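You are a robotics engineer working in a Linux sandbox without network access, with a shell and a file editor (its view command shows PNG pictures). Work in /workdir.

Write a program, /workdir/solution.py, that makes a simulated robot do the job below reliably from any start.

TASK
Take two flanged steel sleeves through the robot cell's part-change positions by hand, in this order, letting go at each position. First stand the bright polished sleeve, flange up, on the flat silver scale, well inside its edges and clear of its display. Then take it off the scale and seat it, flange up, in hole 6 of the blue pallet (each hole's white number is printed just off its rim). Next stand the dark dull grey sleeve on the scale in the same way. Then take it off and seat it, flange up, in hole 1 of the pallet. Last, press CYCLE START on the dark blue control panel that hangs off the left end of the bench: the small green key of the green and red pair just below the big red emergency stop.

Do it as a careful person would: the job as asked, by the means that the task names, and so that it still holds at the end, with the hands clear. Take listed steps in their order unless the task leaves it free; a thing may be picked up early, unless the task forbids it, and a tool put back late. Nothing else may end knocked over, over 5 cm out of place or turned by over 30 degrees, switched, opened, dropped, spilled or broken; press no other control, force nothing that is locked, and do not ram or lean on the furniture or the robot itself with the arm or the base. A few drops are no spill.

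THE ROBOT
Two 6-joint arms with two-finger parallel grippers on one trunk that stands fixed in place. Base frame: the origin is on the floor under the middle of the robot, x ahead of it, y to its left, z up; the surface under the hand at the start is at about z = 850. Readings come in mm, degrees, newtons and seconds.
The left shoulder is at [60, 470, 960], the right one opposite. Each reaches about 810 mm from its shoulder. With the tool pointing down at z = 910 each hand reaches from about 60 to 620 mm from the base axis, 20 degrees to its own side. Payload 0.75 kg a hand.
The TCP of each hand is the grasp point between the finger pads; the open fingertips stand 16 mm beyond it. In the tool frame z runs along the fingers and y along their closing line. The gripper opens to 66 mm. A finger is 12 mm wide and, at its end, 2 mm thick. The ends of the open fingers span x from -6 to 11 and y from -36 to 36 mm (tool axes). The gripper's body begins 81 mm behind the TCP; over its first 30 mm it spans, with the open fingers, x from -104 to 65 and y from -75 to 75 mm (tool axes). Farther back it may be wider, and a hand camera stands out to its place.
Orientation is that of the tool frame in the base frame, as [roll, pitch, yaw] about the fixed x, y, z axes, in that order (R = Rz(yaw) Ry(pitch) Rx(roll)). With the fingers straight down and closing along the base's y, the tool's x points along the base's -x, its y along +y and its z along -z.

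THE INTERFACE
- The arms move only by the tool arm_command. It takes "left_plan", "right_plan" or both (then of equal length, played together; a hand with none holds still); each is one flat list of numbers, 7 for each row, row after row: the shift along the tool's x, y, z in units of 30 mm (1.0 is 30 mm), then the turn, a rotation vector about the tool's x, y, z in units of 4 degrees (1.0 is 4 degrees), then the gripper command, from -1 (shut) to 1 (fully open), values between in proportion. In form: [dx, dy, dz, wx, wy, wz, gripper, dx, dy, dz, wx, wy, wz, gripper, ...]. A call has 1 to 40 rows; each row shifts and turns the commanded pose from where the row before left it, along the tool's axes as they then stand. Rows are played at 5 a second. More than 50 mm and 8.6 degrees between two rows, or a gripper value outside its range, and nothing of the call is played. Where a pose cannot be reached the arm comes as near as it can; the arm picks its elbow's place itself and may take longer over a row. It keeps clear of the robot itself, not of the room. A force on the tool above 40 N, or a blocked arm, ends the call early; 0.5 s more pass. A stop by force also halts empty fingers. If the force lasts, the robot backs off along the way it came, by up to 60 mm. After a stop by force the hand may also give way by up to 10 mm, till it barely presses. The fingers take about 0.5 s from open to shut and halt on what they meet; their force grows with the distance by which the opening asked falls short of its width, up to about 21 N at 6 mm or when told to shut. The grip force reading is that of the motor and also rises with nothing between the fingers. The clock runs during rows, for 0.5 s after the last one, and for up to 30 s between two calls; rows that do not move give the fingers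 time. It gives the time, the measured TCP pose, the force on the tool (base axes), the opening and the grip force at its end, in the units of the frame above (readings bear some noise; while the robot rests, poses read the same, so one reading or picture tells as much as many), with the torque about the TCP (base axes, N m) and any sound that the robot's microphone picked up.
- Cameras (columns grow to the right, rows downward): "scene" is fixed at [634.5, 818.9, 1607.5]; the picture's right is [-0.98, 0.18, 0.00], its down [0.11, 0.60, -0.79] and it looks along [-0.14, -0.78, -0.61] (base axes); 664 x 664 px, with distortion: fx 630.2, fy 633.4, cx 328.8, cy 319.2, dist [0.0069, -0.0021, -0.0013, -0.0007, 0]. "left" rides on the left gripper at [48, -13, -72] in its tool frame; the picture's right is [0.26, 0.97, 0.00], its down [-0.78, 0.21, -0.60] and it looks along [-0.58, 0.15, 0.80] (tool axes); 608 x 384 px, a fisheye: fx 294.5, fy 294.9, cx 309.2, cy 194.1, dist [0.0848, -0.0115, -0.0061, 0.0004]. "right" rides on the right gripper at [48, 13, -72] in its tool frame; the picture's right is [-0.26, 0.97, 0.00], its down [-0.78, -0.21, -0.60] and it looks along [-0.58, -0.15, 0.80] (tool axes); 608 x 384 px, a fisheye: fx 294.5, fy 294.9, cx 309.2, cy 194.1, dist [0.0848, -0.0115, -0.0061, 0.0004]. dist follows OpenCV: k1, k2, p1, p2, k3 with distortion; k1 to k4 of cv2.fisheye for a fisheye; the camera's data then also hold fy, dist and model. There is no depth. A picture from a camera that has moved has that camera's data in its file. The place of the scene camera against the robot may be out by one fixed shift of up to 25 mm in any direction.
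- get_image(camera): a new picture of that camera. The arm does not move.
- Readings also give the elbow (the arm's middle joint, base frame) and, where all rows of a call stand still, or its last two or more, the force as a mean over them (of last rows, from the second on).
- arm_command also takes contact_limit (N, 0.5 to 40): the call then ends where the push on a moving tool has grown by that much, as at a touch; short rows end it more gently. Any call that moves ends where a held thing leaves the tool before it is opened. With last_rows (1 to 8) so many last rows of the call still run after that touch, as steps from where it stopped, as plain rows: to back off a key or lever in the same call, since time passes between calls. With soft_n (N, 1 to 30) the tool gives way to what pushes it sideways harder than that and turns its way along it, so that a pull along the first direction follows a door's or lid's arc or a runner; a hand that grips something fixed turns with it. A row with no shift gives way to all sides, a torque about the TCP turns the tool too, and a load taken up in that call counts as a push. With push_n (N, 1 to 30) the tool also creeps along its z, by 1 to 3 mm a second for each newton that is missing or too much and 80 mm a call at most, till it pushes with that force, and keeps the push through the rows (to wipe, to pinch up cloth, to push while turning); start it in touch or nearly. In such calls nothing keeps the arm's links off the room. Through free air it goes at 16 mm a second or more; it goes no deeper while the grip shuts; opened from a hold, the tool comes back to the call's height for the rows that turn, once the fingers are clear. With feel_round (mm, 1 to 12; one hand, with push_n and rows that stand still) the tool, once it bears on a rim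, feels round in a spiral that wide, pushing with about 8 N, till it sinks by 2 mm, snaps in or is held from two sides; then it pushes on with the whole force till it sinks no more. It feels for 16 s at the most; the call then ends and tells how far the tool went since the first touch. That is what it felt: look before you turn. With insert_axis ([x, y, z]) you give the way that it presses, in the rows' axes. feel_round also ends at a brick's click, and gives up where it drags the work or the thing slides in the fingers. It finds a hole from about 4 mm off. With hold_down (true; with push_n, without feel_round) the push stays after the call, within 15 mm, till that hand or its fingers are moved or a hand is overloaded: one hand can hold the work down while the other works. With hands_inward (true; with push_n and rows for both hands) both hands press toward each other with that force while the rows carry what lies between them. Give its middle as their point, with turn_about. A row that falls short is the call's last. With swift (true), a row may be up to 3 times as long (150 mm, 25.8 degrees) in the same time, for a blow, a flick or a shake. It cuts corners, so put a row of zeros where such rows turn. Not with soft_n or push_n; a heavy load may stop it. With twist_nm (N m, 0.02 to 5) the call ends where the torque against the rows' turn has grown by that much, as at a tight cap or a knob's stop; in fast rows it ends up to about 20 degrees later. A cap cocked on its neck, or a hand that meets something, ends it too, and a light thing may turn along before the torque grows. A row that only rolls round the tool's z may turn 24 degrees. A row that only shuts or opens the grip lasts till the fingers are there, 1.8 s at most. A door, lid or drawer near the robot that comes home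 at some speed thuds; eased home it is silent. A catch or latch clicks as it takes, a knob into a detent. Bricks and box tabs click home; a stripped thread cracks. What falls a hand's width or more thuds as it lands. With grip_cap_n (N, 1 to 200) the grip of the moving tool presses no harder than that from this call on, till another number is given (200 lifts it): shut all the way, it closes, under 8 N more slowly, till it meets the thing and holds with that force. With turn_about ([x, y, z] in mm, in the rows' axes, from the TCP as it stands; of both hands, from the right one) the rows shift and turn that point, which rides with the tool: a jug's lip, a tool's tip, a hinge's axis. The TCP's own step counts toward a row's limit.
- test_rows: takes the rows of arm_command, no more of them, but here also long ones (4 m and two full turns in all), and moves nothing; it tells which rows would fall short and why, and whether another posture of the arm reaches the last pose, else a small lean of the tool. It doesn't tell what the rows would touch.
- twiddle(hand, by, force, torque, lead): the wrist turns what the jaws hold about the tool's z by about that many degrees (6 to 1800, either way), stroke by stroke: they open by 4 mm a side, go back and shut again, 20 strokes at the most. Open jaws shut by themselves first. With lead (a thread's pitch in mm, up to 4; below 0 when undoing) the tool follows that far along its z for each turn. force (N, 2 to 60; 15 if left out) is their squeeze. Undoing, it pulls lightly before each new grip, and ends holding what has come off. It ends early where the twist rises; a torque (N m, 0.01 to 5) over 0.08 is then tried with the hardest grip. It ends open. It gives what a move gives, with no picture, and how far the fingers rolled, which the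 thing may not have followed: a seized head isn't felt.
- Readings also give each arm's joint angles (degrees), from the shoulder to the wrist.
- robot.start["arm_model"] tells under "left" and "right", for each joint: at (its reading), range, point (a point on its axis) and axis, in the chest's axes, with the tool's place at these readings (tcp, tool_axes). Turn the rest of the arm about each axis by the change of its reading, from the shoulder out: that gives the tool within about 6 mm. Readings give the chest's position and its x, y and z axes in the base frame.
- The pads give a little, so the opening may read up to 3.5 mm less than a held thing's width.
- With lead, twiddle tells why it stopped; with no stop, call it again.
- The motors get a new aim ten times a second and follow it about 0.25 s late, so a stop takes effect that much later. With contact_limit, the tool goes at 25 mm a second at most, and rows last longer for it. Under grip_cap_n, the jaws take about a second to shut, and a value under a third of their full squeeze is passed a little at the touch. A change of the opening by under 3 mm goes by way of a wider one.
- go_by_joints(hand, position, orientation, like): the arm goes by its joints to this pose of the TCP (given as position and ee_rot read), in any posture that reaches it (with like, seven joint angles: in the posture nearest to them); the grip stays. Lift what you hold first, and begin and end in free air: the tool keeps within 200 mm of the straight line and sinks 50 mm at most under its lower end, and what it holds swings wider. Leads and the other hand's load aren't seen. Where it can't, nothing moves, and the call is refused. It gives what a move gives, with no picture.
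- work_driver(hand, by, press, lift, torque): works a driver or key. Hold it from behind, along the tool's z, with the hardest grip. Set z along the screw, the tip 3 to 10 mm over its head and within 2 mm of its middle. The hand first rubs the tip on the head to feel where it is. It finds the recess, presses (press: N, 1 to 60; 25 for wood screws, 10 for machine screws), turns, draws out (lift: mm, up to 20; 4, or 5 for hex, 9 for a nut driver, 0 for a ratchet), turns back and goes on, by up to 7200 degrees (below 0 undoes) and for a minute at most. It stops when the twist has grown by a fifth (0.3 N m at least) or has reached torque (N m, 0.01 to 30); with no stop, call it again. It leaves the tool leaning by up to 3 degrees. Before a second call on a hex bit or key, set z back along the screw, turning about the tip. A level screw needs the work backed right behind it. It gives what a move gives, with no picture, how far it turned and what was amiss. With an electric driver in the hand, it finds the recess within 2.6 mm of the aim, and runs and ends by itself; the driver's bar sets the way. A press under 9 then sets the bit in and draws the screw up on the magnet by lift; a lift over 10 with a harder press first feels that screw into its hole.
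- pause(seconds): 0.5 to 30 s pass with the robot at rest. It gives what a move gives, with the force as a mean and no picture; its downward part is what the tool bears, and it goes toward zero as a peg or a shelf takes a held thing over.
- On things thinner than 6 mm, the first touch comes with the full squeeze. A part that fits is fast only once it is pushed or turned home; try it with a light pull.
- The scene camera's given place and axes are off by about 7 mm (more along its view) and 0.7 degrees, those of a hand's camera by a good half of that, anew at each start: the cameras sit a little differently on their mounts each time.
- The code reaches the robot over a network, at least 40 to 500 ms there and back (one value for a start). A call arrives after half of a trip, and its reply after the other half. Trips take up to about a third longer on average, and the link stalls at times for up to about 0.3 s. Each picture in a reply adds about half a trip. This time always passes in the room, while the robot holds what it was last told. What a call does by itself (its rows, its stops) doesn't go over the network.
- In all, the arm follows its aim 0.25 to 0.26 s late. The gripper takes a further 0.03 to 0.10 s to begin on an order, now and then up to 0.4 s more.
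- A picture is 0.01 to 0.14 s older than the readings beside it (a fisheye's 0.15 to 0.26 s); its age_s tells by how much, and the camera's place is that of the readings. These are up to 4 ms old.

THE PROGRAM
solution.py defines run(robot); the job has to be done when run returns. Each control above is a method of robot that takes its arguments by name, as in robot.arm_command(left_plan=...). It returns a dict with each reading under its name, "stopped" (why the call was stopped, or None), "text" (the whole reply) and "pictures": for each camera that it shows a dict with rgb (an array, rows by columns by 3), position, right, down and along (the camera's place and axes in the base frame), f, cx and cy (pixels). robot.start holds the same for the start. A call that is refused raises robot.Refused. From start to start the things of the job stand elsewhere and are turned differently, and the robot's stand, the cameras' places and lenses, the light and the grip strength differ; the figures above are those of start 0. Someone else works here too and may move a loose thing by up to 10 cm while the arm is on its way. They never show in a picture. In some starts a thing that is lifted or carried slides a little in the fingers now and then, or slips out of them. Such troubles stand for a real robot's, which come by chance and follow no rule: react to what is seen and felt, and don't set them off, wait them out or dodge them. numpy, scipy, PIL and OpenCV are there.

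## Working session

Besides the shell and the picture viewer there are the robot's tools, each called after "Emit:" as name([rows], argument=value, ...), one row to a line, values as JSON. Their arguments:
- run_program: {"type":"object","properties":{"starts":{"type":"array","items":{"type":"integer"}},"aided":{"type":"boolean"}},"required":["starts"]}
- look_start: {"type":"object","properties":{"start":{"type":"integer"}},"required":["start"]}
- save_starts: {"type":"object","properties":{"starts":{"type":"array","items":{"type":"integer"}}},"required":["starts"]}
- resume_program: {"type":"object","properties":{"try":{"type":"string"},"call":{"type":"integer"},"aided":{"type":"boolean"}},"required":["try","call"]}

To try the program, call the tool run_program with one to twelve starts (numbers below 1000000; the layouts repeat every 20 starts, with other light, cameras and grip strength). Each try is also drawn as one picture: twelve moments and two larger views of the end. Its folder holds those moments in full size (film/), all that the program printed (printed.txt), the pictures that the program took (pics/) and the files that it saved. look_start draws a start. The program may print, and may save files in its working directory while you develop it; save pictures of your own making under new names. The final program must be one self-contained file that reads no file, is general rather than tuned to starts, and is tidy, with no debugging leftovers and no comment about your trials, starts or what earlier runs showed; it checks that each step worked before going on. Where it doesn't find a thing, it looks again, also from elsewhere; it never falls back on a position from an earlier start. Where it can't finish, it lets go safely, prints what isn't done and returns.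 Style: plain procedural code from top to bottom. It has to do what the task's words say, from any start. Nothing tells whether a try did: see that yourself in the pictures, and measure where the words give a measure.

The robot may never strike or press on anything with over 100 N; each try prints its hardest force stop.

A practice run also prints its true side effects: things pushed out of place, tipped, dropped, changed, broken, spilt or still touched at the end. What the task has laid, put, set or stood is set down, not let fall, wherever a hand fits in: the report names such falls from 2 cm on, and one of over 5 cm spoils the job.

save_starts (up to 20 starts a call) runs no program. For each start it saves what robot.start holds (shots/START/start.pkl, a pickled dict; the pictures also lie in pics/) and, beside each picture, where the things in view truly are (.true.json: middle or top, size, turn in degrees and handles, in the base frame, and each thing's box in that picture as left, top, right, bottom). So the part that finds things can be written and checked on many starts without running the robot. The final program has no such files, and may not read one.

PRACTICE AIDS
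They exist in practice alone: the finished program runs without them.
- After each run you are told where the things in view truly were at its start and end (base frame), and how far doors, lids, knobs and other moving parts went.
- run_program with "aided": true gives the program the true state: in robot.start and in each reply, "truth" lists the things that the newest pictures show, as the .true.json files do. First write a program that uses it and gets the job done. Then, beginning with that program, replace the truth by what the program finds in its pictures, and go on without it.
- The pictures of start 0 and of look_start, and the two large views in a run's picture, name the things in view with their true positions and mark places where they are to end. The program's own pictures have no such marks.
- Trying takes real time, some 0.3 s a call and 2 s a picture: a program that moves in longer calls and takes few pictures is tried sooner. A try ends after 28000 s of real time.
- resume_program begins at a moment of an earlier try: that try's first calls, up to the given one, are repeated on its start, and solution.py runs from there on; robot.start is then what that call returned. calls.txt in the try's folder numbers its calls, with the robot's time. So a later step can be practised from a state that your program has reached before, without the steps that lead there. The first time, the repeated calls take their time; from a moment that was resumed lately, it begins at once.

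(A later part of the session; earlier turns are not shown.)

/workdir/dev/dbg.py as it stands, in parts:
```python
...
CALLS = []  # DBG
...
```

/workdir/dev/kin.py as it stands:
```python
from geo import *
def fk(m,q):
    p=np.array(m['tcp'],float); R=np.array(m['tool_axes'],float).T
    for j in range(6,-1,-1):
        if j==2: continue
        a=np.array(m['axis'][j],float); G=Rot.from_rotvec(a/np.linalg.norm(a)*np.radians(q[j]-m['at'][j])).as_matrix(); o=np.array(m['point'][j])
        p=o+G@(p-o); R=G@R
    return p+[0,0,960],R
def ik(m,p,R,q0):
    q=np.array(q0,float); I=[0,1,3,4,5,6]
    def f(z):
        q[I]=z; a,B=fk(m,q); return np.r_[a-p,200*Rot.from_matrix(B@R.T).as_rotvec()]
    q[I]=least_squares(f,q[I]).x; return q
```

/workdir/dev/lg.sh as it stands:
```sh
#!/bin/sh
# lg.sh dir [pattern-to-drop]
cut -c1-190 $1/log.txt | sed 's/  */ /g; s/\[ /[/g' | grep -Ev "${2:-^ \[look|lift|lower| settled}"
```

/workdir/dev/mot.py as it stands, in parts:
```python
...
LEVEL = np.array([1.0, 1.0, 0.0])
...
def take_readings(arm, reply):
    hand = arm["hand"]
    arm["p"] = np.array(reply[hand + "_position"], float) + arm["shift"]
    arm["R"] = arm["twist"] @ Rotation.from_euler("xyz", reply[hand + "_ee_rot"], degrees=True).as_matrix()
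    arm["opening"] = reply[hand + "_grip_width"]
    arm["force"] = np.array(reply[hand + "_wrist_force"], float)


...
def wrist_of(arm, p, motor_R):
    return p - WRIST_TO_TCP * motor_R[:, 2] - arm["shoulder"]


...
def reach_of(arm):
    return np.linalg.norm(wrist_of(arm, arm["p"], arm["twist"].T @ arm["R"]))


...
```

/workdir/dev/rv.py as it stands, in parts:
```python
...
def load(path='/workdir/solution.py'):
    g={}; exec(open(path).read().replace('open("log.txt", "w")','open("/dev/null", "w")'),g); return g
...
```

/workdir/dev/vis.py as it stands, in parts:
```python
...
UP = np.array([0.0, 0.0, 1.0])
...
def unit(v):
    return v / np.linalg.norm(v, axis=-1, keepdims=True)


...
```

```bash
cd /workdir; dev/lg.sh runs/008_start9 '^ \[look|flange|lift| settled' | sed -n '7,60p'
```

```text
contrast -0.82
PLAN polished [377.9 178.9 923. ] 1 -> 66.42 left 36.00 [346.4 -102.8 933.6] scale
 sight [380.9 185.1 925.1] [0.6 -1.6 0.3] sh 0.83 n 223 off [3. 6.2 2. ]
 align 1 [339.6 105.3 884.2] [0.3 0.3 1.1] sh 1.00 n 144 off [4.2 4.7 3. ]
 sight [377.1 180.8 921.2] [-0. -0.2 0.3] sh 0.94 n 236 off [1.6 1.9 0.1]
grasp off [-1.5 0.3 -0.7] reach 334.83
opening 55.70
carried [346.5 -99.1 968.2] lag [0.2 4.3 -11.7] 55.40 reach 554.90
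 held [346.1 -97. 968.7] [-1.5 -1.6 -20.3] sh 0.96 n 204 tool [1.1 0.5 -2.2]
 align scale [346.7 -121.2 875.7] [0.8 0.6 -0.7] sh 0.76 n 71 off [-5.7 8.6 4.1]
 lower [0.3 0.3 -12.8] lag [0.5 1.7 -5. ] [1. -0.2 -0.1] 55.40
 lower [0.5 -0.3 -8.4] lag [0.1 2.2 -5.4] [2.9 -5. 3.1] 55.40
 lower [0.5 -0. -5.1] lag [-0.2 2.1 -4.7] [2. -4.1 2.2] 55.40
 lower [0.5 -0.4 -0.4] lag [-0.5 2.5 -5.4] [3.1 -4.9 2.5] 55.40
 lower [0.4 0.1 3.2] lag [-0.7 2.3 -5. ] [2.1 -4. 2.5] 55.40
 lower [0. 0.4 7.5] lag [-0.5 1.9 -5.3] [0.1 0.9 1.2] 55.40
 lower [-0.5 1.6 9.1] lag [-0. 0.5 -2.9] [4.1 -9.9 7.2] 55.40
 lower [-1.3 2.2 9. ] lag [1.1 -1. 1.2] [9. -17.1 9.8] 55.40
 lower [-1.3 1.9 9. ] lag [1.8 -2. 5.2] [8.1 -17.4 11.1] 55.40
short -8.98
 sight [344.9 -106.7 923.9] [-0.5 1. -0.3] sh 0.80 n 236 off [-1.6 -3.9 -9.7]
 align scale [348. -137.6 863.6] [-0.5 0.6 -1.3] sh 0.90 n 131 off [-4.4 -7.8 -8. ]
NOW polished True [350.6 -98.3 931.9] scale
PLAN polished [350.6 -98.3 931.9] scale -> 25.00 right 15.00 [295.3 22.6 921.2] 6
 sight [345. -94.4 931. ] [1. -0.7 -0. ] sh 0.68 n 225 off [-5.6 3.9 -0.9]
 align scale [345.7 -131.7 870.1] [0.3 -0.1 -0.5] sh 0.91 n 94 off [-6.8 -1.9 -1.5]
 sight [351.5 -94.7 932. ] [-0.4 -0.1 -0. ] sh 0.87 n 239 off [1. -0.3 -0.1]
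grasp off [0.5 -0.2 -0.5] reach 440.97
opening 56.60
STOPPED stopped in row 9 (right hand): the held thing left the tool; the commanded pose is now the [320.4 -20.4 967.9] [11.2 19.1 1.2]
NOW polished False [351.4 -94.5 932. ] scale
pallet scene [336.6 99.7 879.2] [-0.5 -0.1 -0.1] sh 1.00 n 276
pallet right [338.7 100.8 879.9] [-0.7 0.8 0.1] sh 1.00 n 238
scale [357.4 -127.5 875. ] [-0.3 -0.8 -0.4] sh 0.91 n 193 match 0.779 display 0.026
twist right [-3.2 -2.2 2.4] shift [6.8 1.9 1.5]
pallet left [339.9 93.9 880.8] [-0.4 0.5 -1. ] sh 1.00 n 247
twist left [2.5 0.5 1.9] shift [7.3 16.7 2.8]
```

```bash
cd /workdir; dev/lg.sh runs/008_start0 '^ \[look|flange|lift|lower| settled|^pallet|^twist|^scale|opening' | cut -c1-150
```

```text
contrast 1.35
PLAN polished [483.5 123.2 912.4] bench -> 110.07 left 15.00 [352.2 1. 941.7] pallet
 sight [484.3 123.6 910.7] [0.2 -0.3 -0. ] sh 0.76 n 225 off [0.8 0.4 -1.7]
 sight [481.5 118.3 917. ] [-0.7 5.1 -0.1] sh 0.17 n 233 off [-2.2 -4.8 6.4]
contrast 1.19
PLAN polished [489.1 57.1 911.8] bench -> 110.07 left 22.00 [352.2 1.1 941.9] pallet
 sight [489.3 57.5 910.9] [0.2 0. -0.2] sh 0.78 n 236 off [0.3 0.5 -0.9]
 sight [489.2 57. 910.4] [-0.1 -0.7 0.2] sh 0.89 n 234 off [-0.2 -0.1 -0.6]
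grasp off [0.8 -0.4 -0.3] reach 539.86
carried [355.3 1. 950.3] lag [1.2 2. -32.1] 57.20 reach 522.92
 held [354. 4.7 954. ] [2.7 1.7 -13.5] sh 0.94 n 217 tool [1.6 0.3 -4.3]
 align pallet [353.8 40.5 879.4] [0.1 0.2 -0.6] sh 1.00 n 116 off [1.1 0.4 -0.5]
short -0.54
 sight [352.7 0.6 941.9] [-0.2 -0.2 0. ] sh 0.80 n 238 off [0.5 -0.5 0. ]
 align pallet [352.7 40.3 879.6] [0.2 -0.1 -0.6] sh 1.00 n 126 off [-0. 0.2 -0.3]
NOW polished True [352.4 0.9 942.3] pallet
PLAN polished [352.4 0.9 942.3] pallet -> 50.00 right 15.00 [378.5 -189.9 931. ] scale
 sight [353.3 1.4 941.5] [0.6 -0.3 -0.1] sh 0.60 n 238 off [0.9 0.6 -0.8]
 align pallet [352.1 39. 879.4] [-0.6 0.2 -0.8] sh 1.00 n 217 off [-0.6 -1.1 -0.5]
 sight [352.4 0.9 941.4] [0.2 -0. 0. ] sh 0.84 n 238 off [-0.7 0.1 -0. ]
grasp off [-1.3 -0.4 -1.7] reach 533.24
carried [380. -188.7 960.5] lag [0.6 -0.1 -18.8] 55.90 reach 432.36
 held [379.5 -190.2 966. ] [-1.9 0.9 -17. ] sh 0.87 n 213 tool [-0.2 -0.2 -5.4]
 align scale [362. -190.5 866.7] [0.2 -0.3 -0.9] sh 0.93 n 56 off [1.5 -0.9 -2.3]
short -0.06
 sight [380.4 -189.1 931.5] [0.1 -0.2 0. ] sh 0.75 n 236 off [1.9 0.8 0.4]
 align scale [359.5 -190.1 870.3] [-0.5 -0.4 -0.9] sh 0.94 n 112 off [-1. -0.5 1.3]
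NOW polished True [381.1 -188.9 930. ] scale
PLAN polished [381.1 -188.9 930. ] scale -> 25.00 right 15.00 [311.7 -37.4 919.9] 6
 sight [380.9 -189.1 930.1] [-0.2 -0.1 -0.1] sh 0.74 n 236 off [-0.2 -0.2 0.1]
 align scale [360.2 -189.4 868.9] [-0.2 -0.2 -0.9] sh 0.93 n 110 off [-0.2 0.2 -0.1]
 sight [381.3 -188.5 929.6] [-0. 0.3 0.1] sh 0.93 n 237 off [0.3 0.5 -0.7]
grasp off [0.1 -0.7 1. ] reach 409.26
carried [311.8 -40.5 972.9] lag [-0.5 -5.3 -9. ] 55.70 reach 495.24
 held [311.1 -42.9 975.7] [-0.4 -0.3 17.4] sh 0.88 n 220 tool [1.5 -0.2 -3.2]
 align 6 [351.5 40. 881.9] [-0.2 0.5 -1. ] sh 0.87 n 86 off [-1.2 -0.1 2. ]
 held [313.2 -37.6 958.6] [-0. -0.1 17.8] sh 0.91 n 220 tool [1.6 -0.3 -3.2]
 align 6 [352.5 39.8 880.7] [-0.1 0.5 -0.7] sh 0.85 n 127 off [-0.2 -0.3 0.8]
 held [312.2 -38.7 952.6] [-0. -0.2 16.5] sh 0.91 n 220 tool [1.6 -0.3 -3.3]
 align 6 [352.2 39.6 880. ] [-0.2 -0. -0.7] sh 0.89 n 127 off [-0.5 -0.5 0.1]
short -3.65
 sight [313.8 -35.9 916.6] [1. -1. 0.] sh 0.64 n 224 off [2.1 1.5 -3.4]
 align 6 [353. 39.4 875.4] [-0.4 0.1 -0.6] sh 1.00 n 184 off [0.3 -0.7 -4.5]
NOW polished True [311.8 -36.9 920. ] 6
PLAN dull [628.8 98.9 909.9] bench -> 136.07 left 47.00 [353.2 79.1 941.9] pallet
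 sight [628.1 99.1 909.7] [0.9 -0. -0.4] sh 0.83 n 181 off [-0.7 0.2 -0.2]
 sight [628. 97.9 910.3] [0.1 -0.1 0.4] sh 0.88 n 239 off [-0.1 0.1 0.2]
grasp off [-0.8 0.8 -0.7] reach 542.57
STOPPED stopped in row 3 (left hand): the force on the tool passed its limit at 40 N (the readings [625.7 95.8 956.7] [-13.3 8.8 -5.2]
 stroke 28 [622.2 98.6 959.8] lag [-0.1 0.6 -24.9] reach 570.07 [-6. 4.8 -12.8]
 stroke 30 [618. 101.8 965.7] lag [2.8 -0.9 -49. ] reach 573.18 [25.3 -17.8 -12. ]
STOPPED stopped in row 5 (left hand): the force on the tool passed its limit at 40 N (the readings [613.3 104.4 963.1] [-2.3 0.1 -1.5]
 stroke 32 [613.3 104.4 963.1] lag [0. 0. 0.] reach 573.26 [-2.3 0.1 -1.5]
 stroke -26 [617.9 101.2 940.3] lag [0.3 -0.4 3.2] reach 571.21 [3.3 -2.6 1.9]
 stroke -36 [617.4 101.3 909.2] lag [2.6 -2.1 8.1] reach 561.55 [8.4 -5.5 6.5]
 stroke 30 [611.3 105.8 907.5] lag [0.2 -0. -23.6] reach 561.51 [21.1 -14.4 -5.9]
 stroke 32 [602.9 111.8 907.6] lag [-2.5 2.2 -55.5] reach 562.27 [16.8 -10.6 -17.5]
 stroke -26 [608.8 107.9 913.2] lag [-1. 1.2 -23.9] reach 561.79 [10.3 -6.1 -6.6]
 stroke -36 [610.5 106.3 907.3] lag [3.3 -2.1 6.2] reach 552.19 [16.7 -11.5 6.8]
 stroke 30 [603. 111.6 907.3] lag [-0.3 0.7 -23.8] reach 552.51 [6.6 -3.6 -9.1]
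 stroke 32 [595.8 116.7 927. ] lag [-1.7 2. -36.1] reach 552.64 [0.7 0.1 -14.5]
 stroke -26 [601.8 112.4 932.7] lag [-0.3 0.6 -4.4] reach 552.94 [-2.8 1.6 -1.8]
 stroke -36 [601.9 112.1 907.8] lag [2.4 -1.3 6.7] reach 543.72 [2.2 -2.4 3.4]
carried [355.1 79.5 970.6] lag [2.2 1.4 -17.7] 56.20 reach 382.51
 held [360.6 77.8 977.2] [2.7 3.2 -19.3] sh 0.33 n 205 tool [-8.8 2.9 -0.6]
 held [357.9 79.4 979.8] [7.6 5.2 -19.9] sh 0.35 n 209 tool [-8.6 1.8 -4.5]
 align pallet [352.3 39.6 880. ] [-0. 0.3 0.1] sh 0.94 n 89 off [-0.4 -0.5 0. ]
short 0.87
 sight [359.5 67.8 940.7] [-0.4 -0.8 -0.4] sh 0.80 n 222 off [6.3 -11.2 -1.2]
 align pallet [351.4 39.8 878.1] [0.2 0.2 -0.8] sh 1.00 n 57 off [-1.3 -0.3 -1.8]
NOW dull True [359.3 68.9 941.7] pallet
PLAN dull [359.3 68.9 941.7] pallet -> 98.00 right 28.00 [378.5 -189.9 931. ] scale
 sight [359. 69.2 943. ] [-0.4 -0.1 -0.3] sh 0.69 n 236 off [-0.3 0.3 1.3]
 align pallet [352.2 41.6 880.8] [-0.2 -0.4 -1.1] sh 0.99 n 103 off [-0.5 1.5 0.9]
 sight [359.6 68.4 941.5] [0.6 -0.1 -0.3] sh 0.86 n 234 off [0.1 0.2 -0.8]
grasp off [-0.1 0.4 -2.3] reach 546.23
carried [381.8 -187. 1010.8] lag [1. 1.5 -19.1] 55.30 reach 412.48
 held [380.5 -189.1 1016.3] [-1.1 1.2 -19.7] sh 0.94 n 200 tool [-0.3 -0.3 -5.9]
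 align scale [362.1 -193.6 868.3] [0.1 0.2 0.1] sh 0.93 n 56 off [1.6 -3.9 -0.7]
short -2.43
 sight [380.3 -188.8 928.6] [-0.4 0. -0.2] sh 0.71 n 235 off [1.8 1. -2.4]
 align scale [359.7 -188.1 868.9] [-0.2 -0. -0.6] sh 0.90 n 100 off [-0.7 1.5 -0.1]
NOW dull True [381. -189.8 928.8] scale
PLAN dull [381. -189.8 928.8] scale -> 54.07 right 29.00 [353.2 79.1 941.9] pallet
 sight [381.1 -190.3 928.9] [-0.4 0.2 0. ] sh 0.68 n 231 off [0.1 -0.4 0.1]
 align scale [361.6 -189.2 869.2] [0.4 0. -0.5] sh 0.97 n 98 off [1.1 0.4 0.2]
 sight [380.3 -190.2 929. ] [0.4 -0.1 -0.3] sh 0.85 n 235 off [-0. -0.3 0. ]
grasp off [0.8 0.4 -1.3] reach 359.06
carried [356.9 79.1 1006.6] lag [1.8 -2.3 -16. ] 56.10 reach 579.41
 held [355.6 75.6 1011. ] [-0.7 -0.1 19.8] sh 0.91 n 202 tool [1.1 -0.2 -5.5]
 align pallet [350.5 41.9 880.4] [-0.2 -0.1 -0.7] sh 1.00 n 59 off [-2.2 1.8 0.5]
short 0.01
 sight [354.6 80.1 942.6] [0.4 0.2 -0. ] sh 0.80 n 236 off [1.4 1. 0.7]
 align pallet [353.4 38.7 880.2] [-0.1 -0. -0.6] sh 0.97 n 111 off [0.7 -1.3 0.3]
NOW dull True [354.3 80.9 942.3] pallet
PLAN dull [354.3 80.9 942.3] pallet -> 25.00 left 15.00 [393.7 117.5 919.9] 1
 sight [352.1 80.7 944.1] [-0.7 1.1 -0.1] sh 0.65 n 237 off [-2.3 -0.2 1.9]
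 align pallet [352. 41.2 882.2] [-0.1 -0.2 -1.7] sh 1.00 n 154 off [-0.7 1.1 2.3]
 sight [354.1 80.7 941.3] [-0.2 -0.1 -0.1] sh 0.83 n 236 off [-0.3 -0.1 -0.6]
grasp off [0.7 -0.2 -0. ] reach 469.95
carried [396.5 115.3 945.8] lag [0.5 -0.2 -17.8] 57.10 reach 476.05
 held [395.1 118.1 948.8] [0.8 0. 6.2] sh 0.94 n 221 tool [1.4 0.3 -3.9]
 align 1 [351.6 40.7 879.2] [0.3 0.1 -0.5] sh 0.95 n 66 off [-1.1 0.7 -0.7]
 held [394.6 117.8 966.1] [-0.5 -0.4 5.7] sh 0.93 n 221 tool [1.4 0.3 -3.8]
 align 1 [352.7 39.9 880.1] [-0.1 -0.2 -0.8] sh 0.95 n 75 off [-0. -0.1 0.2]
 held [393.2 118. 953. ] [-0.5 -0.1 5.3] sh 0.93 n 222 tool [1.4 0.3 -3.8]
 align 1 [352.6 40.1 880.1] [-0. 0.1 -0.7] sh 0.96 n 67 off [-0.1 0. 0.2]
short -0.48
 sight [394.9 117.5 919.5] [-0.8 0.5 -0.1] sh 0.69 n 236 off [1.2 -0. -0.5]
 align 1 [353.7 42. 878.9] [0.7 -0. -0.8] sh 0.97 n 91 off [1. 1.9 -1. ]
NOW dull True [394.5 117.4 919.4] 1
key [824.7 375.6 1121.2] [1.2 -3.3 -25.3] sh 0.94 n 140
key 130 [832.2 375.9 1122.4] [1.5 -3.9 -24.8] sh 0.84 n 140 off [7.6 0.3 1.2]
key 60 [832.8 374.3 1121.9] [1.7 -4.8 -24. ] sh 0.64 n 94 off [0.4 -2.5 -1.8]
```

```bash
cd /workdir; dev/lg.sh runs/008_start8 '^ \[look|flange|lift|lower| settled|^pallet|^twist|^scale|opening|align|held|contrast' | cut -c1-150 | sed 's/stopped in row \([0-9]*\) (\(.\).*hand): the force on the tool passed its limit at \(..\) N (the readings/r\1 \2 \3N/' | sed -n '/PLAN dull/,$p' | head -150
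```

```text
PLAN dull [617. -30. 911.7] bench -> 143.07 left 58.00 [389.5 10.1 941. ] pallet
 sight [615.5 -31.3 912. ] [-1.7 1. 0.5] sh 0.89 n 176 off [-1.5 -1.3 0.3]
 sight [616.4 -27.8 911.9] [0.1 -0.1 -0.6] sh 0.90 n 237 off [-0.4 1.1 0.5]
grasp off [0.3 -0. -1. ] reach 578.52
 stroke 28 [616.1 -25.9 913.1] lag [-1.2 4.1 -30.3] reach 581.77 [-17.9 16.8 -8.2]
 stroke 30 [613.7 -24.1 914.9] lag [-1.2 3.7 -58.5] reach 583.93 [-3.3 4. -14. ]
 stroke 32 [611.6 -22.9 923.3] lag [0.8 1.3 -82.1] reach 586.69 [19. -16.9 -17.5]
STOPPED r4 l 40N [612.1 -22.9 924.4] [0.6 0.3 -3.1]
 stroke -26 [612.1 -22.9 924.4] lag [0. 0. 0.] reach 586.50 [0.6 0.3 -3.1]
 stroke -36 [610.7 -21.6 910. ] lag [3.6 -3.2 21.6] reach 577.15 [19.8 -16.1 10.5]
 stroke 30 [606.5 -18. 909.2] lag [0.5 -0.6 -9.2] reach 577.75 [-2.4 0.9 -4.9]
 stroke 32 [601.3 -13.3 912.8] lag [-2.1 1.8 -37.6] reach 578.97 [-5. 4.3 -13.4]
 stroke -26 [604.2 -15.6 913.7] lag [-1.1 1.2 -10.7] reach 577.84 [1.3 -2.7 -3.3]
 stroke -36 [604.3 -15.4 909.4] lag [4. -3. 21.] reach 567.52 [24.1 -20.8 7.9]
 stroke 30 [599.3 -11.1 909.3] lag [0.1 0.3 -9.1] reach 568.41 [-2.7 1.4 -5.5]
 stroke 32 [594.5 -7. 910.7] lag [-2.1 2. -39.7] reach 569.78 [-1.9 1.7 -15.2]
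 stroke -26 [596.8 -9. 910. ] lag [-1.7 1.8 -14.4] reach 568.03 [9.1 -9.1 -2.1]
 stroke -36 [597.9 -9.7 908.8] lag [4.3 -3.4 20.4] reach 559.20 [21.6 -18. 8.5]
 stroke 30 [592.7 -5.4 909.2] lag [0.3 -0.1 -9.2] reach 559.02 [5.9 -3.1 -5.7]
 stroke 32 [586.6 -0. 909.4] lag [-3.2 2.9 -41. ] reach 559.42 [3.1 -2.6 -15.6]
 stroke -26 [591. -3.5 916.1] lag [-0.8 1.2 -8.3] reach 559.44 [9.8 -10.1 -1.1]
 stroke -36 [591.7 -4.5 908.8] lag [4.8 -4.2 20.4] reach 551.89 [17. -14.2 8. ]
STOPPED r3 l 40N [587.3 -3.7 944.6] [-22.6 20.2 -8.9]
 stroke 28 [584.9 -1. 949.2] lag [-0.5 1. -23.4] reach 573.79 [-7.9 7.4 -13.7]
 stroke 30 [580.4 3.4 947.1] lag [-0. 0.9 -55.5] reach 574.91 [13.1 -12.5 -18.5]
STOPPED r4 l 40N [579.8 4.3 947.9] [2.5 -2.6 0.2]
 stroke 32 [579.8 4.3 947.9] lag [0. 0. 0.] reach 575.31 [2.5 -2.6 0.2]
 stroke -26 [582.1 2.5 926.5] lag [-0.4 0.6 4.6] reach 572.95 [1.7 -1.4 2.5]
 stroke -36 [584.1 0.6 910. ] lag [5.6 -4.9 24.1] reach 565.56 [12.7 -11.4 11.6]
 stroke 30 [577. 6.2 908.9] lag [0.5 -1.1 -7. ] reach 564.46 [-2.6 2.5 -4. ]
 stroke 32 [570.3 12.3 908.4] lag [-2.6 1.8 -39.5] reach 564.66 [5.6 -4.1 -15.2]
 stroke -26 [574.1 8.7 911.8] lag [-1.6 0.7 -10.1] reach 564.41 [-1.8 0.3 -3.7]
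 stroke -36 [576.3 7.5 908.2] lag [4.5 -4. 22.3] reach 555.51 [15. -12.1 12.2]
 stroke 30 [571.4 12. 908.2] lag [1.7 -1.4 -7.7] reach 555.78 [16.9 -15. -3.6]
 stroke 32 [564. 18.6 908.6] lag [-2. 1.9 -39.3] reach 555.95 [4.1 -4.2 -15. ]
 stroke -26 [567.9 14.9 911.8] lag [-0.9 0.7 -10.1] reach 554.91 [11.6 -10.7 -0.6]
 stroke -36 [569.6 13.5 907.9] lag [4.6 -4.1 22. ] reach 546.87 [9.2 -9.9 11.2]
STOPPED r4 l 40N [566. 15.2 945.8] [-22.5 19.7 -9. ]
 stroke 28 [563.9 17.4 955.5] lag [0.7 -0.3 -18.3] reach 573.26 [-1.1 0.2 -8.7]
 stroke 30 [559. 22.1 956.2] lag [1.7 -1. -47.6] reach 575.07 [14.1 -12.9 -14.8]
STOPPED r8 l 40N [553.1 27.5 955.6] [-15.1 14.4 -8.6]
 stroke 32 [553.1 27.5 955.6] lag [0. 0. 0.] reach 575.87 [-15.1 14.4 -8.6]
 stroke -26 [557.9 23. 934.8] lag [1.1 -1.1 5.2] reach 575.65 [3.9 -2.7 2.2]
 stroke -36 [558.7 22.8 908.3] lag [4.4 -3.7 14.7] reach 566.50 [7.4 -5.9 8.4]
 stroke 30 [552.4 27.6 908.1] lag [1.4 -1.8 -15.5] reach 566.21 [20.5 -17.7 -2.9]
 stroke 32 [544.6 34.8 907.6] lag [-1.5 1. -48. ] reach 566.34 [15.5 -13.5 -15.4]
STOPPED r4 l 40N [544.7 34.7 907.6] [-0.3 0.4 -2.2]
 stroke -26 [544.7 34.7 907.6] lag [0. 0. 0.] reach 566.46 [-0.3 0.4 -2.2]
 stroke -36 [548.1 32.1 907.3] lag [6.6 -5.5 35.7] reach 558.00 [13.7 -12.6 18.5]
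 stroke 30 [542.3 37.5 906.3] lag [3.5 -2.5 4.7] reach 558.27 [4.8 -6. 0.4]
 stroke 32 [532.6 46.1 906.3] lag [-1.9 2.2 -27.3] reach 558.05 [9. -8.1 -11.2]
 stroke -26 [536.9 42. 907.1] lag [-0.9 1.1 -0.5] reach 557.27 [5.4 -4.4 1.2]
 stroke -36 [541.5 38.2 906.1] lag [6.8 -5.5 34.5] reach 549.28 [10.9 -10.2 19. ]
STOPPED r6 l 40N [533.7 37.3 929.8] [-22.7 20.1 -9.7]
PUT BACK [389.5 10.1 941. ]
 stroke 28 [530.8 40.9 939.2] lag [0.2 0.8 -18.6] reach 575.70 [-10.3 9.7 -13.1]
 stroke 30 [526.1 46. 945.7] lag [1.8 0.1 -42.1] reach 578.26 [12.1 -11.9 -14.5]
STOPPED r8 l 40N [520.1 51.3 948. ] [0.1 0.8 -1.5]
 stroke 32 [520.1 51.3 948. ] lag [0. 0. 0.] reach 579.68 [0.1 0.8 -1.5]
 stroke -26 [523.8 48. 924.3] lag [-0.4 0.5 2.3] reach 578.01 [-1.8 1.7 0. ]
 stroke -36 [526.5 45.3 905.6] lag [4.3 -4. 19.6] reach 568.04 [18. -16.9 15.9]
 stroke 30 [518.2 53.3 904.9] lag [-0.3 0.6 -11.1] reach 568.11 [-4.6 3.2 -6.7]
 stroke 32 [510. 60.6 905.8] lag [-3.1 2.9 -42.2] reach 568.84 [7.4 -6.4 -15.7]
STOPPED r4 l 40N [511.2 59.3 905.2] [-0.5 0.2 -1.8]
 stroke -26 [511.2 59.3 905.2] lag [0. 0. 0.] reach 567.95 [-0.5 0.2 -1.8]
 stroke -36 [515.3 57. 899.7] lag [6.6 -4.6 30.5] reach 560.34 [11.3 -10.2 19. ]
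NOW dull False [616.4 -27.9 911.9] bench
PLAN dull [506.5 65.4 910.6] bench -> 150.07 left 24.00 [387.2 12.3 939.7] pallet
 sight [505.6 63.8 909. ] [-0.8 -0.3 0.2] sh 0.70 n 224 off [-0.9 -1.5 -1.6]
 sight [505.5 65.2 908.5] [0.2 0. 0.3] sh 0.92 n 236 off [0.5 -0.1 -0.2]
grasp off [-0.4 0.4 -2. ] reach 536.93
carried [391.1 11.7 964.6] lag [2.8 1.6 -23. ] 55.60 reach 526.17
short -0.20
 sight [387.5 11.3 939.7] [0.1 0.1 -0.2] sh 0.71 n 236 off [0.3 -1. -0. ]
NOW dull True [387.3 11.1 939. ] pallet
PLAN dull [387.3 11.1 939. ] pallet -> 61.00 right 20.00 [414.9 -250.8 931.1] scale
 sight [388.5 11. 939. ] [-0.1 0.2 -0.2] sh 0.65 n 237 off [1.1 -0.1 0.1]
 sight [387.6 10.7 939.9] [0.1 0. -0.2] sh 0.83 n 235 off [0.6 -0.5 -0.7]
grasp off [-0.9 0. -1.9] reach 549.85
carried [418. -247.1 988.5] lag [1.5 2.8 -18.4] 56.50 reach 435.54
short -3.42
 sight [414.4 -246.8 931.4] [0.9 0.4 0.1] sh 0.69 n 236 off [-0.5 4. 0.3]
NOW dull True [413.5 -246.5 931. ] scale
PLAN dull [413.5 -246.5 931. ] scale -> 35.00 right 35.00 [426.5 52. 917.7] 1
 sight [415.2 -246.1 928.7] [0.5 -0.4 -0.3] sh 0.70 n 237 off [1.7 0.3 -2.3]
 sight [398.5 -247.5 929.2] [0.1 0.1 -0.3] sh 0.83 n 236 off [0.6 -1.7 0.4]
grasp off [0.3 -0.1 -1.1] reach 339.25
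carried [429.3 50.4 1001.8] lag [1.5 -3.4 -14.5] 56.80 reach 577.32
PUT BACK [387.2 12.3 939.7]
 stroke 28 [426.3 48. 1014.3] lag [3.2 0.5 -30. ] reach 583.31 [-10.2 -14.6 -14.7]
 stroke 30 [420.4 40. 1027.8] lag [5. 2.8 -46.5] reach 584.73 [3.2 3.6 -13. ]
 stroke 32 [411.9 30.7 1061.6] lag [6.3 6.4 -44.7] reach 587.82 [1.7 0.7 -15. ]
 stroke -26 [416. 36.5 1059.7] lag [2.6 1.9 -20.6] reach 586.23 [1.9 2.9 -1.6]
 stroke -36 [419.1 40.3 1023. ] lag [2. 0.8 -21.3] reach 574.62 [11.3 14.9 3.8]
 stroke 30 [413. 32.7 1028.8] lag [3.8 3.6 -45.5] reach 575.43 [5.1 6.6 -10.5]
 stroke 32 [404.5 20.7 1062.4] lag [5.2 4.9 -43.9] reach 577.20 [1.5 0.6 -13.6]
 stroke -26 [409.3 27.4 1066. ] lag [2.1 1. -14.3] reach 576.71 [5.5 7.8 3.5]
 stroke -36 [412. 31.3 1035.6] lag [0.9 -0.2 -8.7] reach 565.56 [4.1 3.8 2.4]
 stroke 30 [406.4 23.8 1030.8] lag [3.4 3. -43.5] reach 565.87 [4.2 4.8 -12.3]
 stroke 32 [398. 12.4 1066.8] lag [5.2 5.1 -39.5] reach 568.99 [5.1 7.6 -9.8]
 stroke -26 [402.6 18.5 1066.9] lag [1.6 0.4 -13.4] reach 567.34 [3. 5.2 2. ]
 stroke -36 [406.5 23.5 1038.3] lag [1.4 -0. -6. ] reach 558.51 [1.7 2.3 3.2]
 stroke 30 [400.6 15.2 1032.3] lag [3.8 2.6 -42. ] reach 558.24 [1.9 0.9 -14. ]
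 stroke 32 [391.8 3.4 1067.6] lag [5.4 4.7 -38.7] reach 560.28 [6.9 9.1 -8.5]
 stroke -26 [396.2 9.6 1070.3] lag [1.5 -0.2 -10. ] reach 559.10 [4.7 6.5 4.5]
 stroke -36 [400.1 15.3 1037.1] lag [1.1 -0.2 -7.2] reach 548.64 [1.4 2.8 2.3]
carried [389.6 12.3 955.4] lag [1.6 -1.6 -5.6] 56.80 reach 518.25
short -0.08
NOW dull False [387.2 12.3 939.7] pallet
PLAN dull [382.6 15.2 943.4] pallet -> 25.00 left 15.00 [423.1 53.1 920.4] 1
 sight [382.7 15. 941.5] [-0.5 -0.3 0.1] sh 0.68 n 224 off [0.1 -0.2 -1.9]
 sight [381.9 14.3 941.2] [-0.2 -0.4 0.2] sh 0.81 n 236 off [-0.6 -0.5 -0.4]
grasp off [0. -0.7 -1.2] reach 536.82
carried [422. 52.5 936.1] lag [-3.4 1. -22. ] 55.80 reach 539.12
short 22.75
short 8.33
short 8.11
short 12.56
PUT BACK [383.8 13.4 942.4]
carried [382.9 15.1 961.4] lag [-1.7 3.7 0.5] 55.90 reach 550.11
short 9.51
NOW dull False [383.8 13.4 942.4] pallet
PLAN dull [383.3 12.8 942.6] pallet -> 65.00 left 15.00 [422.7 53.3 920. ] 1
 sight [383.7 12.7 940.8] [-0.3 -0.1 -0.1] sh 0.68 n 237 off [0.4 -0.2 -1.8]
 sight [382.7 11.8 941.1] [-0.3 -0.1 0. ] sh 0.84 n 236 off [-0.7 -0.5 -0.1]
grasp off [-0.3 -0.7 -0.7] reach 538.70
carried [422.2 52.5 936.4] lag [-2.5 0.5 -19.1] 55.70 reach 538.17
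short 26.91
short 10.11
short 10.23
short 28.32
PUT BACK [383.4 13.6 942. ]
carried [383.6 17.3 956. ] lag [-0.8 5.6 0.8] 55.60 reach 547.43
short 8.39
NOW dull False [383.4 13.6 942. ] pallet
PLAN dull [383.5 12.5 944.1] pallet -> 76.00 right 36.00 [423. 53.2 920.5] 1
 sight [385.1 12.3 940. ] [0.2 0.2 0.3] sh 0.74 n 234 off [1.6 -0.2 -4.1]
 sight [384.5 11. 942.5] [0.3 0.1 0. ] sh 0.90 n 236 off [1.6 -0.8 -0.7]
grasp off [-2. -0.9 -1.2] reach 493.39
carried [422.1 53.1 982.7] lag [-0.4 -0.9 -12.9] 56.50 reach 565.82
short 0.01
 sight [422.9 55.8 920.6] [0.3 -0.2 0. ] sh 0.76 n 237 off [-0. 2.6 0.1]
NOW dull True [422.7 55.5 921.2] 1
key [813.8 366.8 1117.9] [-2.6 -2.2 -28.6] sh 0.94 n 140
key 130 [821.8 367.6 1113.9] [-3.2 -4.1 -29.6] sh 0.87 n 127 off [8. 0.8 -4. ]
key 60 [823.8 370.9 1114.2] [-4.3 -1.4 -27.8] sh 0.70 n 84 off [2.1 2.3 3. ]
key 30 [823. 373.4 1116.9] [-1.8 3.5 -26. ] sh 0.90 n 80 off [-1.4 -0.1 -0.4]
 press [-4.4 -1. 9.9] lag [31.5 7.2 -1.1] [8.5 1.7 2.8]
 press [1.1 -0.9 8.8] lag [29.1 7.8 -1.5] [7.5 1.2 -4.7]
 press [6.1 -0.9 7.5] lag [23.3 8.4 -1.8] [5.4 0.6 -8.8]
```

```bash
cd /workdir; ls runs/008_start8 | head -20; sed -n '300,302p' runs/008_start8/calls.txt | cut -c1-400; dev/lg.sh runs/008_start8 'XXX' | sed -n '/PLAN dull \[506/,/carried/p' | grep -E 'lift|carried|grasp' | cut -c1-120;  dev/lg.sh runs/008_start8 'XXX' | sed -n '/PLAN dull \[382.6/,/short 8.33/p' | grep -Ev 'look|sight' | cut -c1-130
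```

```text
calls.pkl
calls.txt
film
film.png
log.txt
looks.pkl
pics
printed.txt
solution.py
300 595.5 s arm_command
301 596.7 s arm_command
302 597.8 s arm_command
grasp off [-0.4 0.4 -2. ] reach 536.93
 lift [0. 0. 48.5] lag [-1.8 2.7 -17.8] [0.7 -1.2 -3.4] 55.60
 lift [1.1 -0.8 46.2] lag [-2.9 3.5 -23.5] [-6.2 4.9 -12.9] 55.60
 lift [0.5 0. 39.4] lag [-3.2 3.3 -24.7] [-5.7 5.3 -13.4] 55.60
 lift [0.1 0.2 33. ] lag [-3.2 3.1 -26.3] [-4.5 4.3 -12.9] 55.60
 lift [0.3 0.1 28.8] lag [-3.5 3.1 -30.1] [-1.9 1.5 -14.1] 55.60
 lift [-0.2 0.5 21.3] lag [-3.2 2.6 -30.6] [-2.1 1.7 -14.1] 55.60
 lift [-0.3 0.5 15.4] lag [-3. 2.2 -32.7] [-0.6 -0.6 -14.9] 55.60
 lift [-0.2 0.1 9.6] lag [-2.8 2.2 -34.9] [1. -1.9 -14.7] 55.60
 lift [-0.5 0.4 1.6] lag [-2.4 1.8 -34.9] [0.9 0.2 -15.5] 55.60
carried [391.1 11.7 964.6] lag [2.8 1.6 -23. ] 55.60 reach 526.17
PLAN dull [382.6 15.2 943.4] pallet -> 25.00 left 15.00 [423.1 53.1 920.4] 1
 align pallet [383.8 -24. 879.7] [0.5 0.3 0.9] sh 0.99 n 179 off [-0.6 1.5 -0.7]
 settled 4 [0.4 -0.8 2.3] lag [-0.9 2. 8.1]
 settled 2 [-0.8 -0.1 1.1] lag [2.1 1.6 12. ]
grasp off [0. -0.7 -1.2] reach 536.82
opening 55.80
 lift [0. 0. 19.8] lag [1.6 1.6 11.4] [4.7 -5.4 8.8] 55.80
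 lift [1.7 -2.3 19.7] lag [-0.1 3.9 3.5] [-13. 17.9 -6.9] 55.80
 lift [1. -1.2 14.7] lag [-0.8 4.7 0.5] [-14.9 20.8 -9.9] 55.80
 lift [0. 0.4 7. ] lag [-0.6 4. 0.2] [-16.1 22.8 -10.3] 55.80
 lift [0.1 0.2 1.3] lag [-0.7 3.9 -2.1] [-13.9 20.6 -10.4] 55.80
carried [422. 52.5 936.1] lag [-3.4 1. -22. ] 55.80 reach 539.12
 held [420.3 54. 940.9] [1.9 1. 5. ] sh 0.91 n 219 tool [0.8 0.5 -5.3]
 align 1 [384.3 -25. 879. ] [0.4 0.3 1.2] sh 1.00 n 65 off [-0.1 0.6 -1.4]
 settled 2 [-0. -0.3 0.1] lag [-3.1 2.6 -28.9]
 held [422.4 53. 962.3] [0.1 0.3 5.5] sh 0.93 n 219 tool [0.8 0.5 -5.2]
 align 1 [384.5 -25.9 880.9] [-0.1 -0.2 0.9] sh 0.92 n 84 off [0.1 -0.3 0.6]
 NOT settled [-1. -0.6 -3.4] [0.3 0.3 0. ] lag [-2.6 3.8 -18.4]
 held [423.5 53.5 954.9] [-0.3 -0.2 5.1] sh 0.92 n 219 tool [0.8 0.5 -5.2]
 align 1 [384.5 -25.9 880.4] [-0.1 0. 1. ] sh 0.91 n 78 off [0.1 -0.3 -0. ]
 NOT settled [-0.2 -1.3 2.4] [-0.2 -0.3 -0.2] lag [-0.8 3.4 1.6]
 lower [-0.2 -1.3 -26.6] lag [-0.8 3.4 1.6] [-15.1 17.4 -8.5] 55.80
 lower [-0.2 -1. -24.2] lag [-0.7 3.9 3.2] [-8.8 11.6 -3. ] 55.80
 lower [-1.2 0.7 -22.7] lag [0.5 2.8 5.7] [0.1 1. 1.5] 55.80
short 22.75
 lift [0. 0. 17.3] lag [0.5 2.8 5.7] [0.1 1. 1.5] 55.80
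 lift [1.7 -1.5 16.4] lag [-1.2 4.3 -1.4] [-15.4 18. -9.3] 55.80
 lift [0.8 -0.2 8.6] lag [-1.7 4.2 -1.6] [-15.6 18. -10.1] 55.80
 lift [0.6 0.7 0.7] lag [-2.1 3.5 -1.7] [-14.8 18.7 -11. ] 55.80
 held [422.9 51.5 960. ] [0.6 0.7 5.7] sh 0.92 n 219 tool [0.8 0.5 -5.2]
 align 1 [384.3 -25.3 880.2] [-0. -0.1 0.9] sh 0.95 n 84 off [-0.1 0.2 -0.2]
 settled 3 [0.8 -0.3 3.6] lag [-2.2 2.6 -24.6]
 held [421.7 52.9 958.8] [0.3 0.2 5.1] sh 0.92 n 219 tool [0.8 0.5 -5.3]
 align 1 [384.5 -25.8 880.3] [0. 0.1 1. ] sh 0.92 n 79 off [0.1 -0.3 -0. ]
 settled 2 [0.4 0.2 -2. ] lag [-2.4 1.8 -17.7]
 held [421.7 52.7 953.4] [-0.4 -0.1 5.6] sh 0.92 n 219 tool [0.8 0.5 -5.3]
 align 1 [384.2 -25.4 880.6] [0. 0. 1.] sh 0.91 n 79 off [-0.2 0.1 0.2]
 settled 0 [0.2 0.3 -3.7] lag [-2.4 1.8 -17.7]
 lower [0.2 0.3 -32.7] lag [-2.4 1.8 -17.7] [1.7 -4.1 -9.9] 55.80
 lower [0. 0.3 -33.3] lag [-2.4 1.7 -13.1] [12.3 -15.5 -1.6] 55.80
 lower [-0.3 0.7 -31.8] lag [-2.1 1.1 -10.6] [13.4 -16.4 -0.2] 55.80
 lower [0.2 0.2 -26.9] lag [-2.4 1.2 -11.5] [13.4 -15.1 -1. ] 55.80
 lower [0.3 -0.2 -23.9] lag [-2.7 1.5 -10.5] [10.8 -14.1 -0.7] 55.80
 lower [-0.4 -0.1 -22.3] lag [-2.2 1.6 -8.1] [11. -12.8 -0.2] 55.80
 lower [-0.2 -0.1 -19.7] lag [-2.2 1.6 -6.7] [9.1 -11.1 -0.4] 55.80
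 lower [-0.3 -0.2 -17. ] lag [-2. 1.8 -5.4] [9.3 -10.1 -0.5] 55.80
 lower [-0.5 -0.2 -14.8] lag [-1.6 1.9 -3.6] [8.6 -10.2 0.9] 55.80
 lower [0.1 -0.7 -11.5] lag [-1.9 2.6 -2.9] [7.7 -9.3 0.5] 55.80
 lower [-0.4 -0.2 -11.4] lag [-1.5 2.5 1. ] [-0.2 0. -1.6] 55.80
 lower [-1.4 0.9 -10.6] lag [-0.3 1.6 4.2] [3.6 -5.5 2.1] 55.80
 lower [-1.6 0.7 -8.3] lag [0.7 1.2 5.9] [2.4 -2.7 2.3] 55.80
short 8.33
```

```bash
cd /workdir; cat > dev/jq.py <<'E'
import sys,pickle; sys.path.insert(0,'/workdir/dev')
import numpy as np
np.set_printoptions(suppress=True,precision=1,linewidth=200)
from kin import *
S=pickle.load(open('/workdir/shots/0/start.pkl','rb'))
def show(d,pat,n,skip=0):
    C=pickle.load(open(d+'/calls.pkl','rb')); L=open(d+'/log.txt').read().split('\n')
    line=[i for i,l in enumerate(L) if pat in l][0]
    C=[c for c in C if c['line']>line]
    i=[k for k,c in enumerate(C) if c['held']][0]
    for c in C[i+skip:i+skip+n]:
        m=S['arm_model'][c['hand']]; q=np.array(c['q']); p,R=fk(m,q)
        qa=ik(m,c['aim']+(p-c['p']),c['aim_R'],q)
        # joint torques from force only
        t=[]
        for j in (1,3):
            e=np.zeros(7); e[j]=0.01; t.append(-(fk(m,q+e)[0]-p)@c['F']/np.radians(0.01)/1000)
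        print(c['hand'][0],'q2 %.2f q4 %.2f q6 %.2f'%(q[1],q[3],q[5]),'| lag %.2f %.2f %.2f'%tuple((q-qa)[[1,3,5]]),'| tau %.1f %.1f'%tuple(t),'| z %.0f'%c['p'][2],'rho %.0f'%(605.8*np.cos(np.radians(q[3]-11.3)/2)),'F %.0f'%np.linalg.norm(c['F']),'STOP' if c['stopped'] else '')
if __name__=='__main__': show(sys.argv[1],sys.argv[2],int(sys.argv[3]),int(sys.argv[4]) if len(sys.argv)>4 else 0)
E
python3 dev/jq.py runs/008_start8 'PLAN dull [617' 5; echo; python3 dev/jq.py runs/008_start8 'PLAN polished' 14;  echo; python3 dev/jq.py runs/008_start0 'PLAN dull' 16
```

```text
l q2 56.30 q4 45.50 q6 19.70 | lag 0.46 -0.16 0.43 | tau -1.3 -4.0 | z 911 rho 579 F 24 
l q2 56.40 q4 43.40 q6 24.10 | lag 1.88 0.40 0.86 | tau -7.2 -7.8 | z 914 rho 582 F 26 
l q2 56.30 q4 42.10 q6 27.60 | lag 4.13 0.31 0.79 | tau -10.6 -7.2 | z 916 rho 584 F 15 
l q2 56.10 q4 40.00 q6 31.60 | lag 6.42 -0.44 0.96 | tau -12.0 -4.1 | z 925 rho 587 F 31 
l q2 56.10 q4 39.90 q6 31.40 | lag 4.45 -1.72 3.91 | tau -2.3 -1.4 | z 926 rho 587 F 3 STOP

l q2 18.00 q4 97.00 q6 49.50 | lag 0.39 0.29 0.17 | tau -0.7 -3.7 | z 908 rho 444 F 11 
l q2 18.00 q4 96.40 q6 50.90 | lag 0.95 0.62 0.07 | tau -3.0 -6.2 | z 909 rho 446 F 15 
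l q2 18.00 q4 95.10 q6 52.60 | lag 1.28 0.43 0.33 | tau -5.4 -7.3 | z 915 rho 451 F 16 
l q2 18.00 q4 94.50 q6 54.00 | lag 1.75 0.74 0.35 | tau -5.9 -6.1 | z 918 rho 453 F 14 
l q2 18.00 q4 93.10 q6 55.40 | lag 2.02 0.48 0.34 | tau -6.4 -6.3 | z 925 rho 458 F 15 
l q2 17.90 q4 92.40 q6 56.70 | lag 2.53 0.64 0.18 | tau -6.9 -5.2 | z 928 rho 460 F 14 
l q2 17.90 q4 91.30 q6 58.20 | lag 2.96 0.31 0.47 | tau -7.1 -5.5 | z 934 rho 464 F 15 
l q2 17.70 q4 90.40 q6 59.50 | lag 3.27 0.32 0.35 | tau -7.5 -4.8 | z 939 rho 467 F 16 
l q2 17.00 q4 89.70 q6 60.90 | lag 3.06 0.49 0.40 | tau -6.9 -4.2 | z 948 rho 469 F 15 
l q2 16.50 q4 88.80 q6 62.30 | lag 2.91 0.63 0.39 | tau -7.3 -4.5 | z 956 rho 472 F 16 
l q2 33.60 q4 58.30 q6 74.00 | lag 0.75 0.57 0.35 | tau -6.2 -9.9 | z 974 rho 556 F 31 
l q2 34.50 q4 60.40 q6 70.00 | lag 1.10 -0.88 1.08 | tau 0.6 0.7 | z 955 rho 551 F 2 
l q2 34.50 q4 62.20 q6 68.90 | lag 1.54 -0.75 0.92 | tau 1.3 2.6 | z 945 rho 547 F 9 
l q2 34.50 q4 62.30 q6 68.80 | lag 1.81 -0.09 0.30 | tau 0.4 3.4 | z 944 rho 547 F 15 

l q2 43.70 q4 63.90 q6 26.50 | lag 1.44 -0.39 0.75 | tau -0.2 -2.5 | z 906 rho 543 F 12 
l q2 43.70 q4 63.70 q6 27.20 | lag 1.93 0.01 0.37 | tau -2.0 -2.0 | z 906 rho 544 F 5 
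l q2 43.70 q4 63.20 q6 28.50 | lag 2.19 0.68 0.24 | tau -4.6 -5.6 | z 906 rho 545 F 15 
l q2 43.70 q4 61.50 q6 30.10 | lag 2.23 0.53 0.25 | tau -6.7 -7.3 | z 915 rho 549 F 18 
l q2 43.70 q4 61.00 q6 31.30 | lag 2.75 0.57 0.39 | tau -8.1 -7.0 | z 916 rho 550 F 15 
l q2 43.70 q4 59.70 q6 32.70 | lag 3.03 0.39 0.38 | tau -8.1 -6.4 | z 922 rho 553 F 13 
l q2 43.70 q4 59.30 q6 33.70 | lag 3.56 0.47 0.37 | tau -9.0 -5.6 | z 923 rho 553 F 13 
l q2 43.70 q4 58.00 q6 35.10 | lag 3.80 0.30 0.40 | tau -9.1 -6.2 | z 929 rho 556 F 13 
l q2 43.60 q4 57.40 q6 36.20 | lag 4.25 0.26 0.40 | tau -10.0 -6.1 | z 932 rho 557 F 15 
l q2 43.60 q4 56.50 q6 37.50 | lag 4.58 0.23 0.49 | tau -9.8 -4.3 | z 936 rho 559 F 18 
l q2 43.60 q4 55.20 q6 38.90 | lag 4.79 0.08 0.54 | tau -10.9 -5.6 | z 943 rho 562 F 18 
l q2 43.50 q4 54.30 q6 40.20 | lag 5.06 0.17 0.48 | tau -10.9 -5.1 | z 947 rho 564 F 19 
l q2 43.50 q4 53.50 q6 41.40 | lag 5.22 0.51 0.37 | tau -10.8 -4.2 | z 951 rho 565 F 22 
l q2 43.50 q4 51.70 q6 43.10 | lag 5.34 -0.01 0.67 | tau -11.9 -5.3 | z 961 rho 569 F 22 
l q2 43.40 q4 52.40 q6 43.40 | lag 42.83 -56.20 17.84 | tau -3.6 -5.1 | z 956 rho 567 F 17 STOP
l q2 43.40 q4 50.90 q6 46.90 | lag 1.81 0.61 -0.40 | tau -8.6 -6.8 | z 959 rho 570 F 15 
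```

```bash
cd /workdir
python3 - <<'E'
import pickle,numpy as np
d='runs/008_start8'
C=pickle.load(open(d+'/calls.pkl','rb')); L=open(d+'/log.txt').read().split('\n')
line=[i for i,l in enumerate(L) if 'PLAN dull [617' in l][0]
c=[c for c in C if c['line']>line and c['held']][0]
print(c['t'],c['aim'].tolist(),c['aim_R'].tolist(),c['p'])
for l in open(d+'/calls.txt'):
    w=l.split()
    if w[0].isdigit() and abs(float(w[1])-c['t'])<2.5: print(l.strip())
E
```

```text
324.8 [615.9637825127011, -29.306783685029668, 916.7521782792439] [[-0.4219607461799367, 0.6455826303472997, 0.6365313787058196], [0.29317353544614494, 0.7615386772240675, -0.578020865718379], [-0.8579034950373366, -0.05728796108850611, -0.5106071706478896]] [616.2 -28.  910.7]
161 323.3 s arm_command
162 324.8 s arm_command
163 327.1 s arm_command
```

```bash
cd /workdir; cp solution.py dev/last_solution.py; cat > dev/exp3.py <<'E'


def rep(arm, tag):
    w = unit(wrist_of(arm, arm["p"], arm["R"]))
    print(tag, arm["p"], "lagz %.0f" % (arm["p"] - arm["aim_p"])[2], "rho %.0f" % reach_of(arm), "tilt %.1f" % np.degrees(np.arccos(-arm["R"][2, 2])), "Fout %.0f F %.0f" % (arm["force"] @ w, np.linalg.norm(arm["force"])), np.array(CALLS[-1]["q"])[[1, 3]], arm["opening"])


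def run(robot):
    arm = dict(robot=robot, hand="left", twist=np.eye(3), shift=np.zeros(3), grip=-1.0, held=1, parked=False, shoulder=np.array([60, 470, 960.]))
    take_readings(arm, robot.start)
    arm["aim_p"] = np.array([615.9637825127011, -29.306783685029668, 916.7521782792439])
    arm["aim_R"] = np.array([[-0.4219607461799367, 0.6455826303472997, 0.6365313787058196], [0.29317353544614494, 0.7615386772240675, -0.578020865718379], [-0.8579034950373366, -0.05728796108850611, -0.5106071706478896]])
    R0 = arm["R"]; p0 = arm["p"]
    out = unit((p0 - arm["shoulder"]) * LEVEL)
    r = robot.go_by_joints(hand="left", position=[float(v) for v in p0 - 90 * out + 110 * UP], orientation=[float(v) for v in Rotation.from_matrix(R0).as_euler("xyz", degrees=True)])
    print(r["text"][:900])
E
cat dev/vis.py dev/vis2.py dev/dbg.py dev/mot.py dev/exp3.py > solution.py
```

```text
(no output)
```

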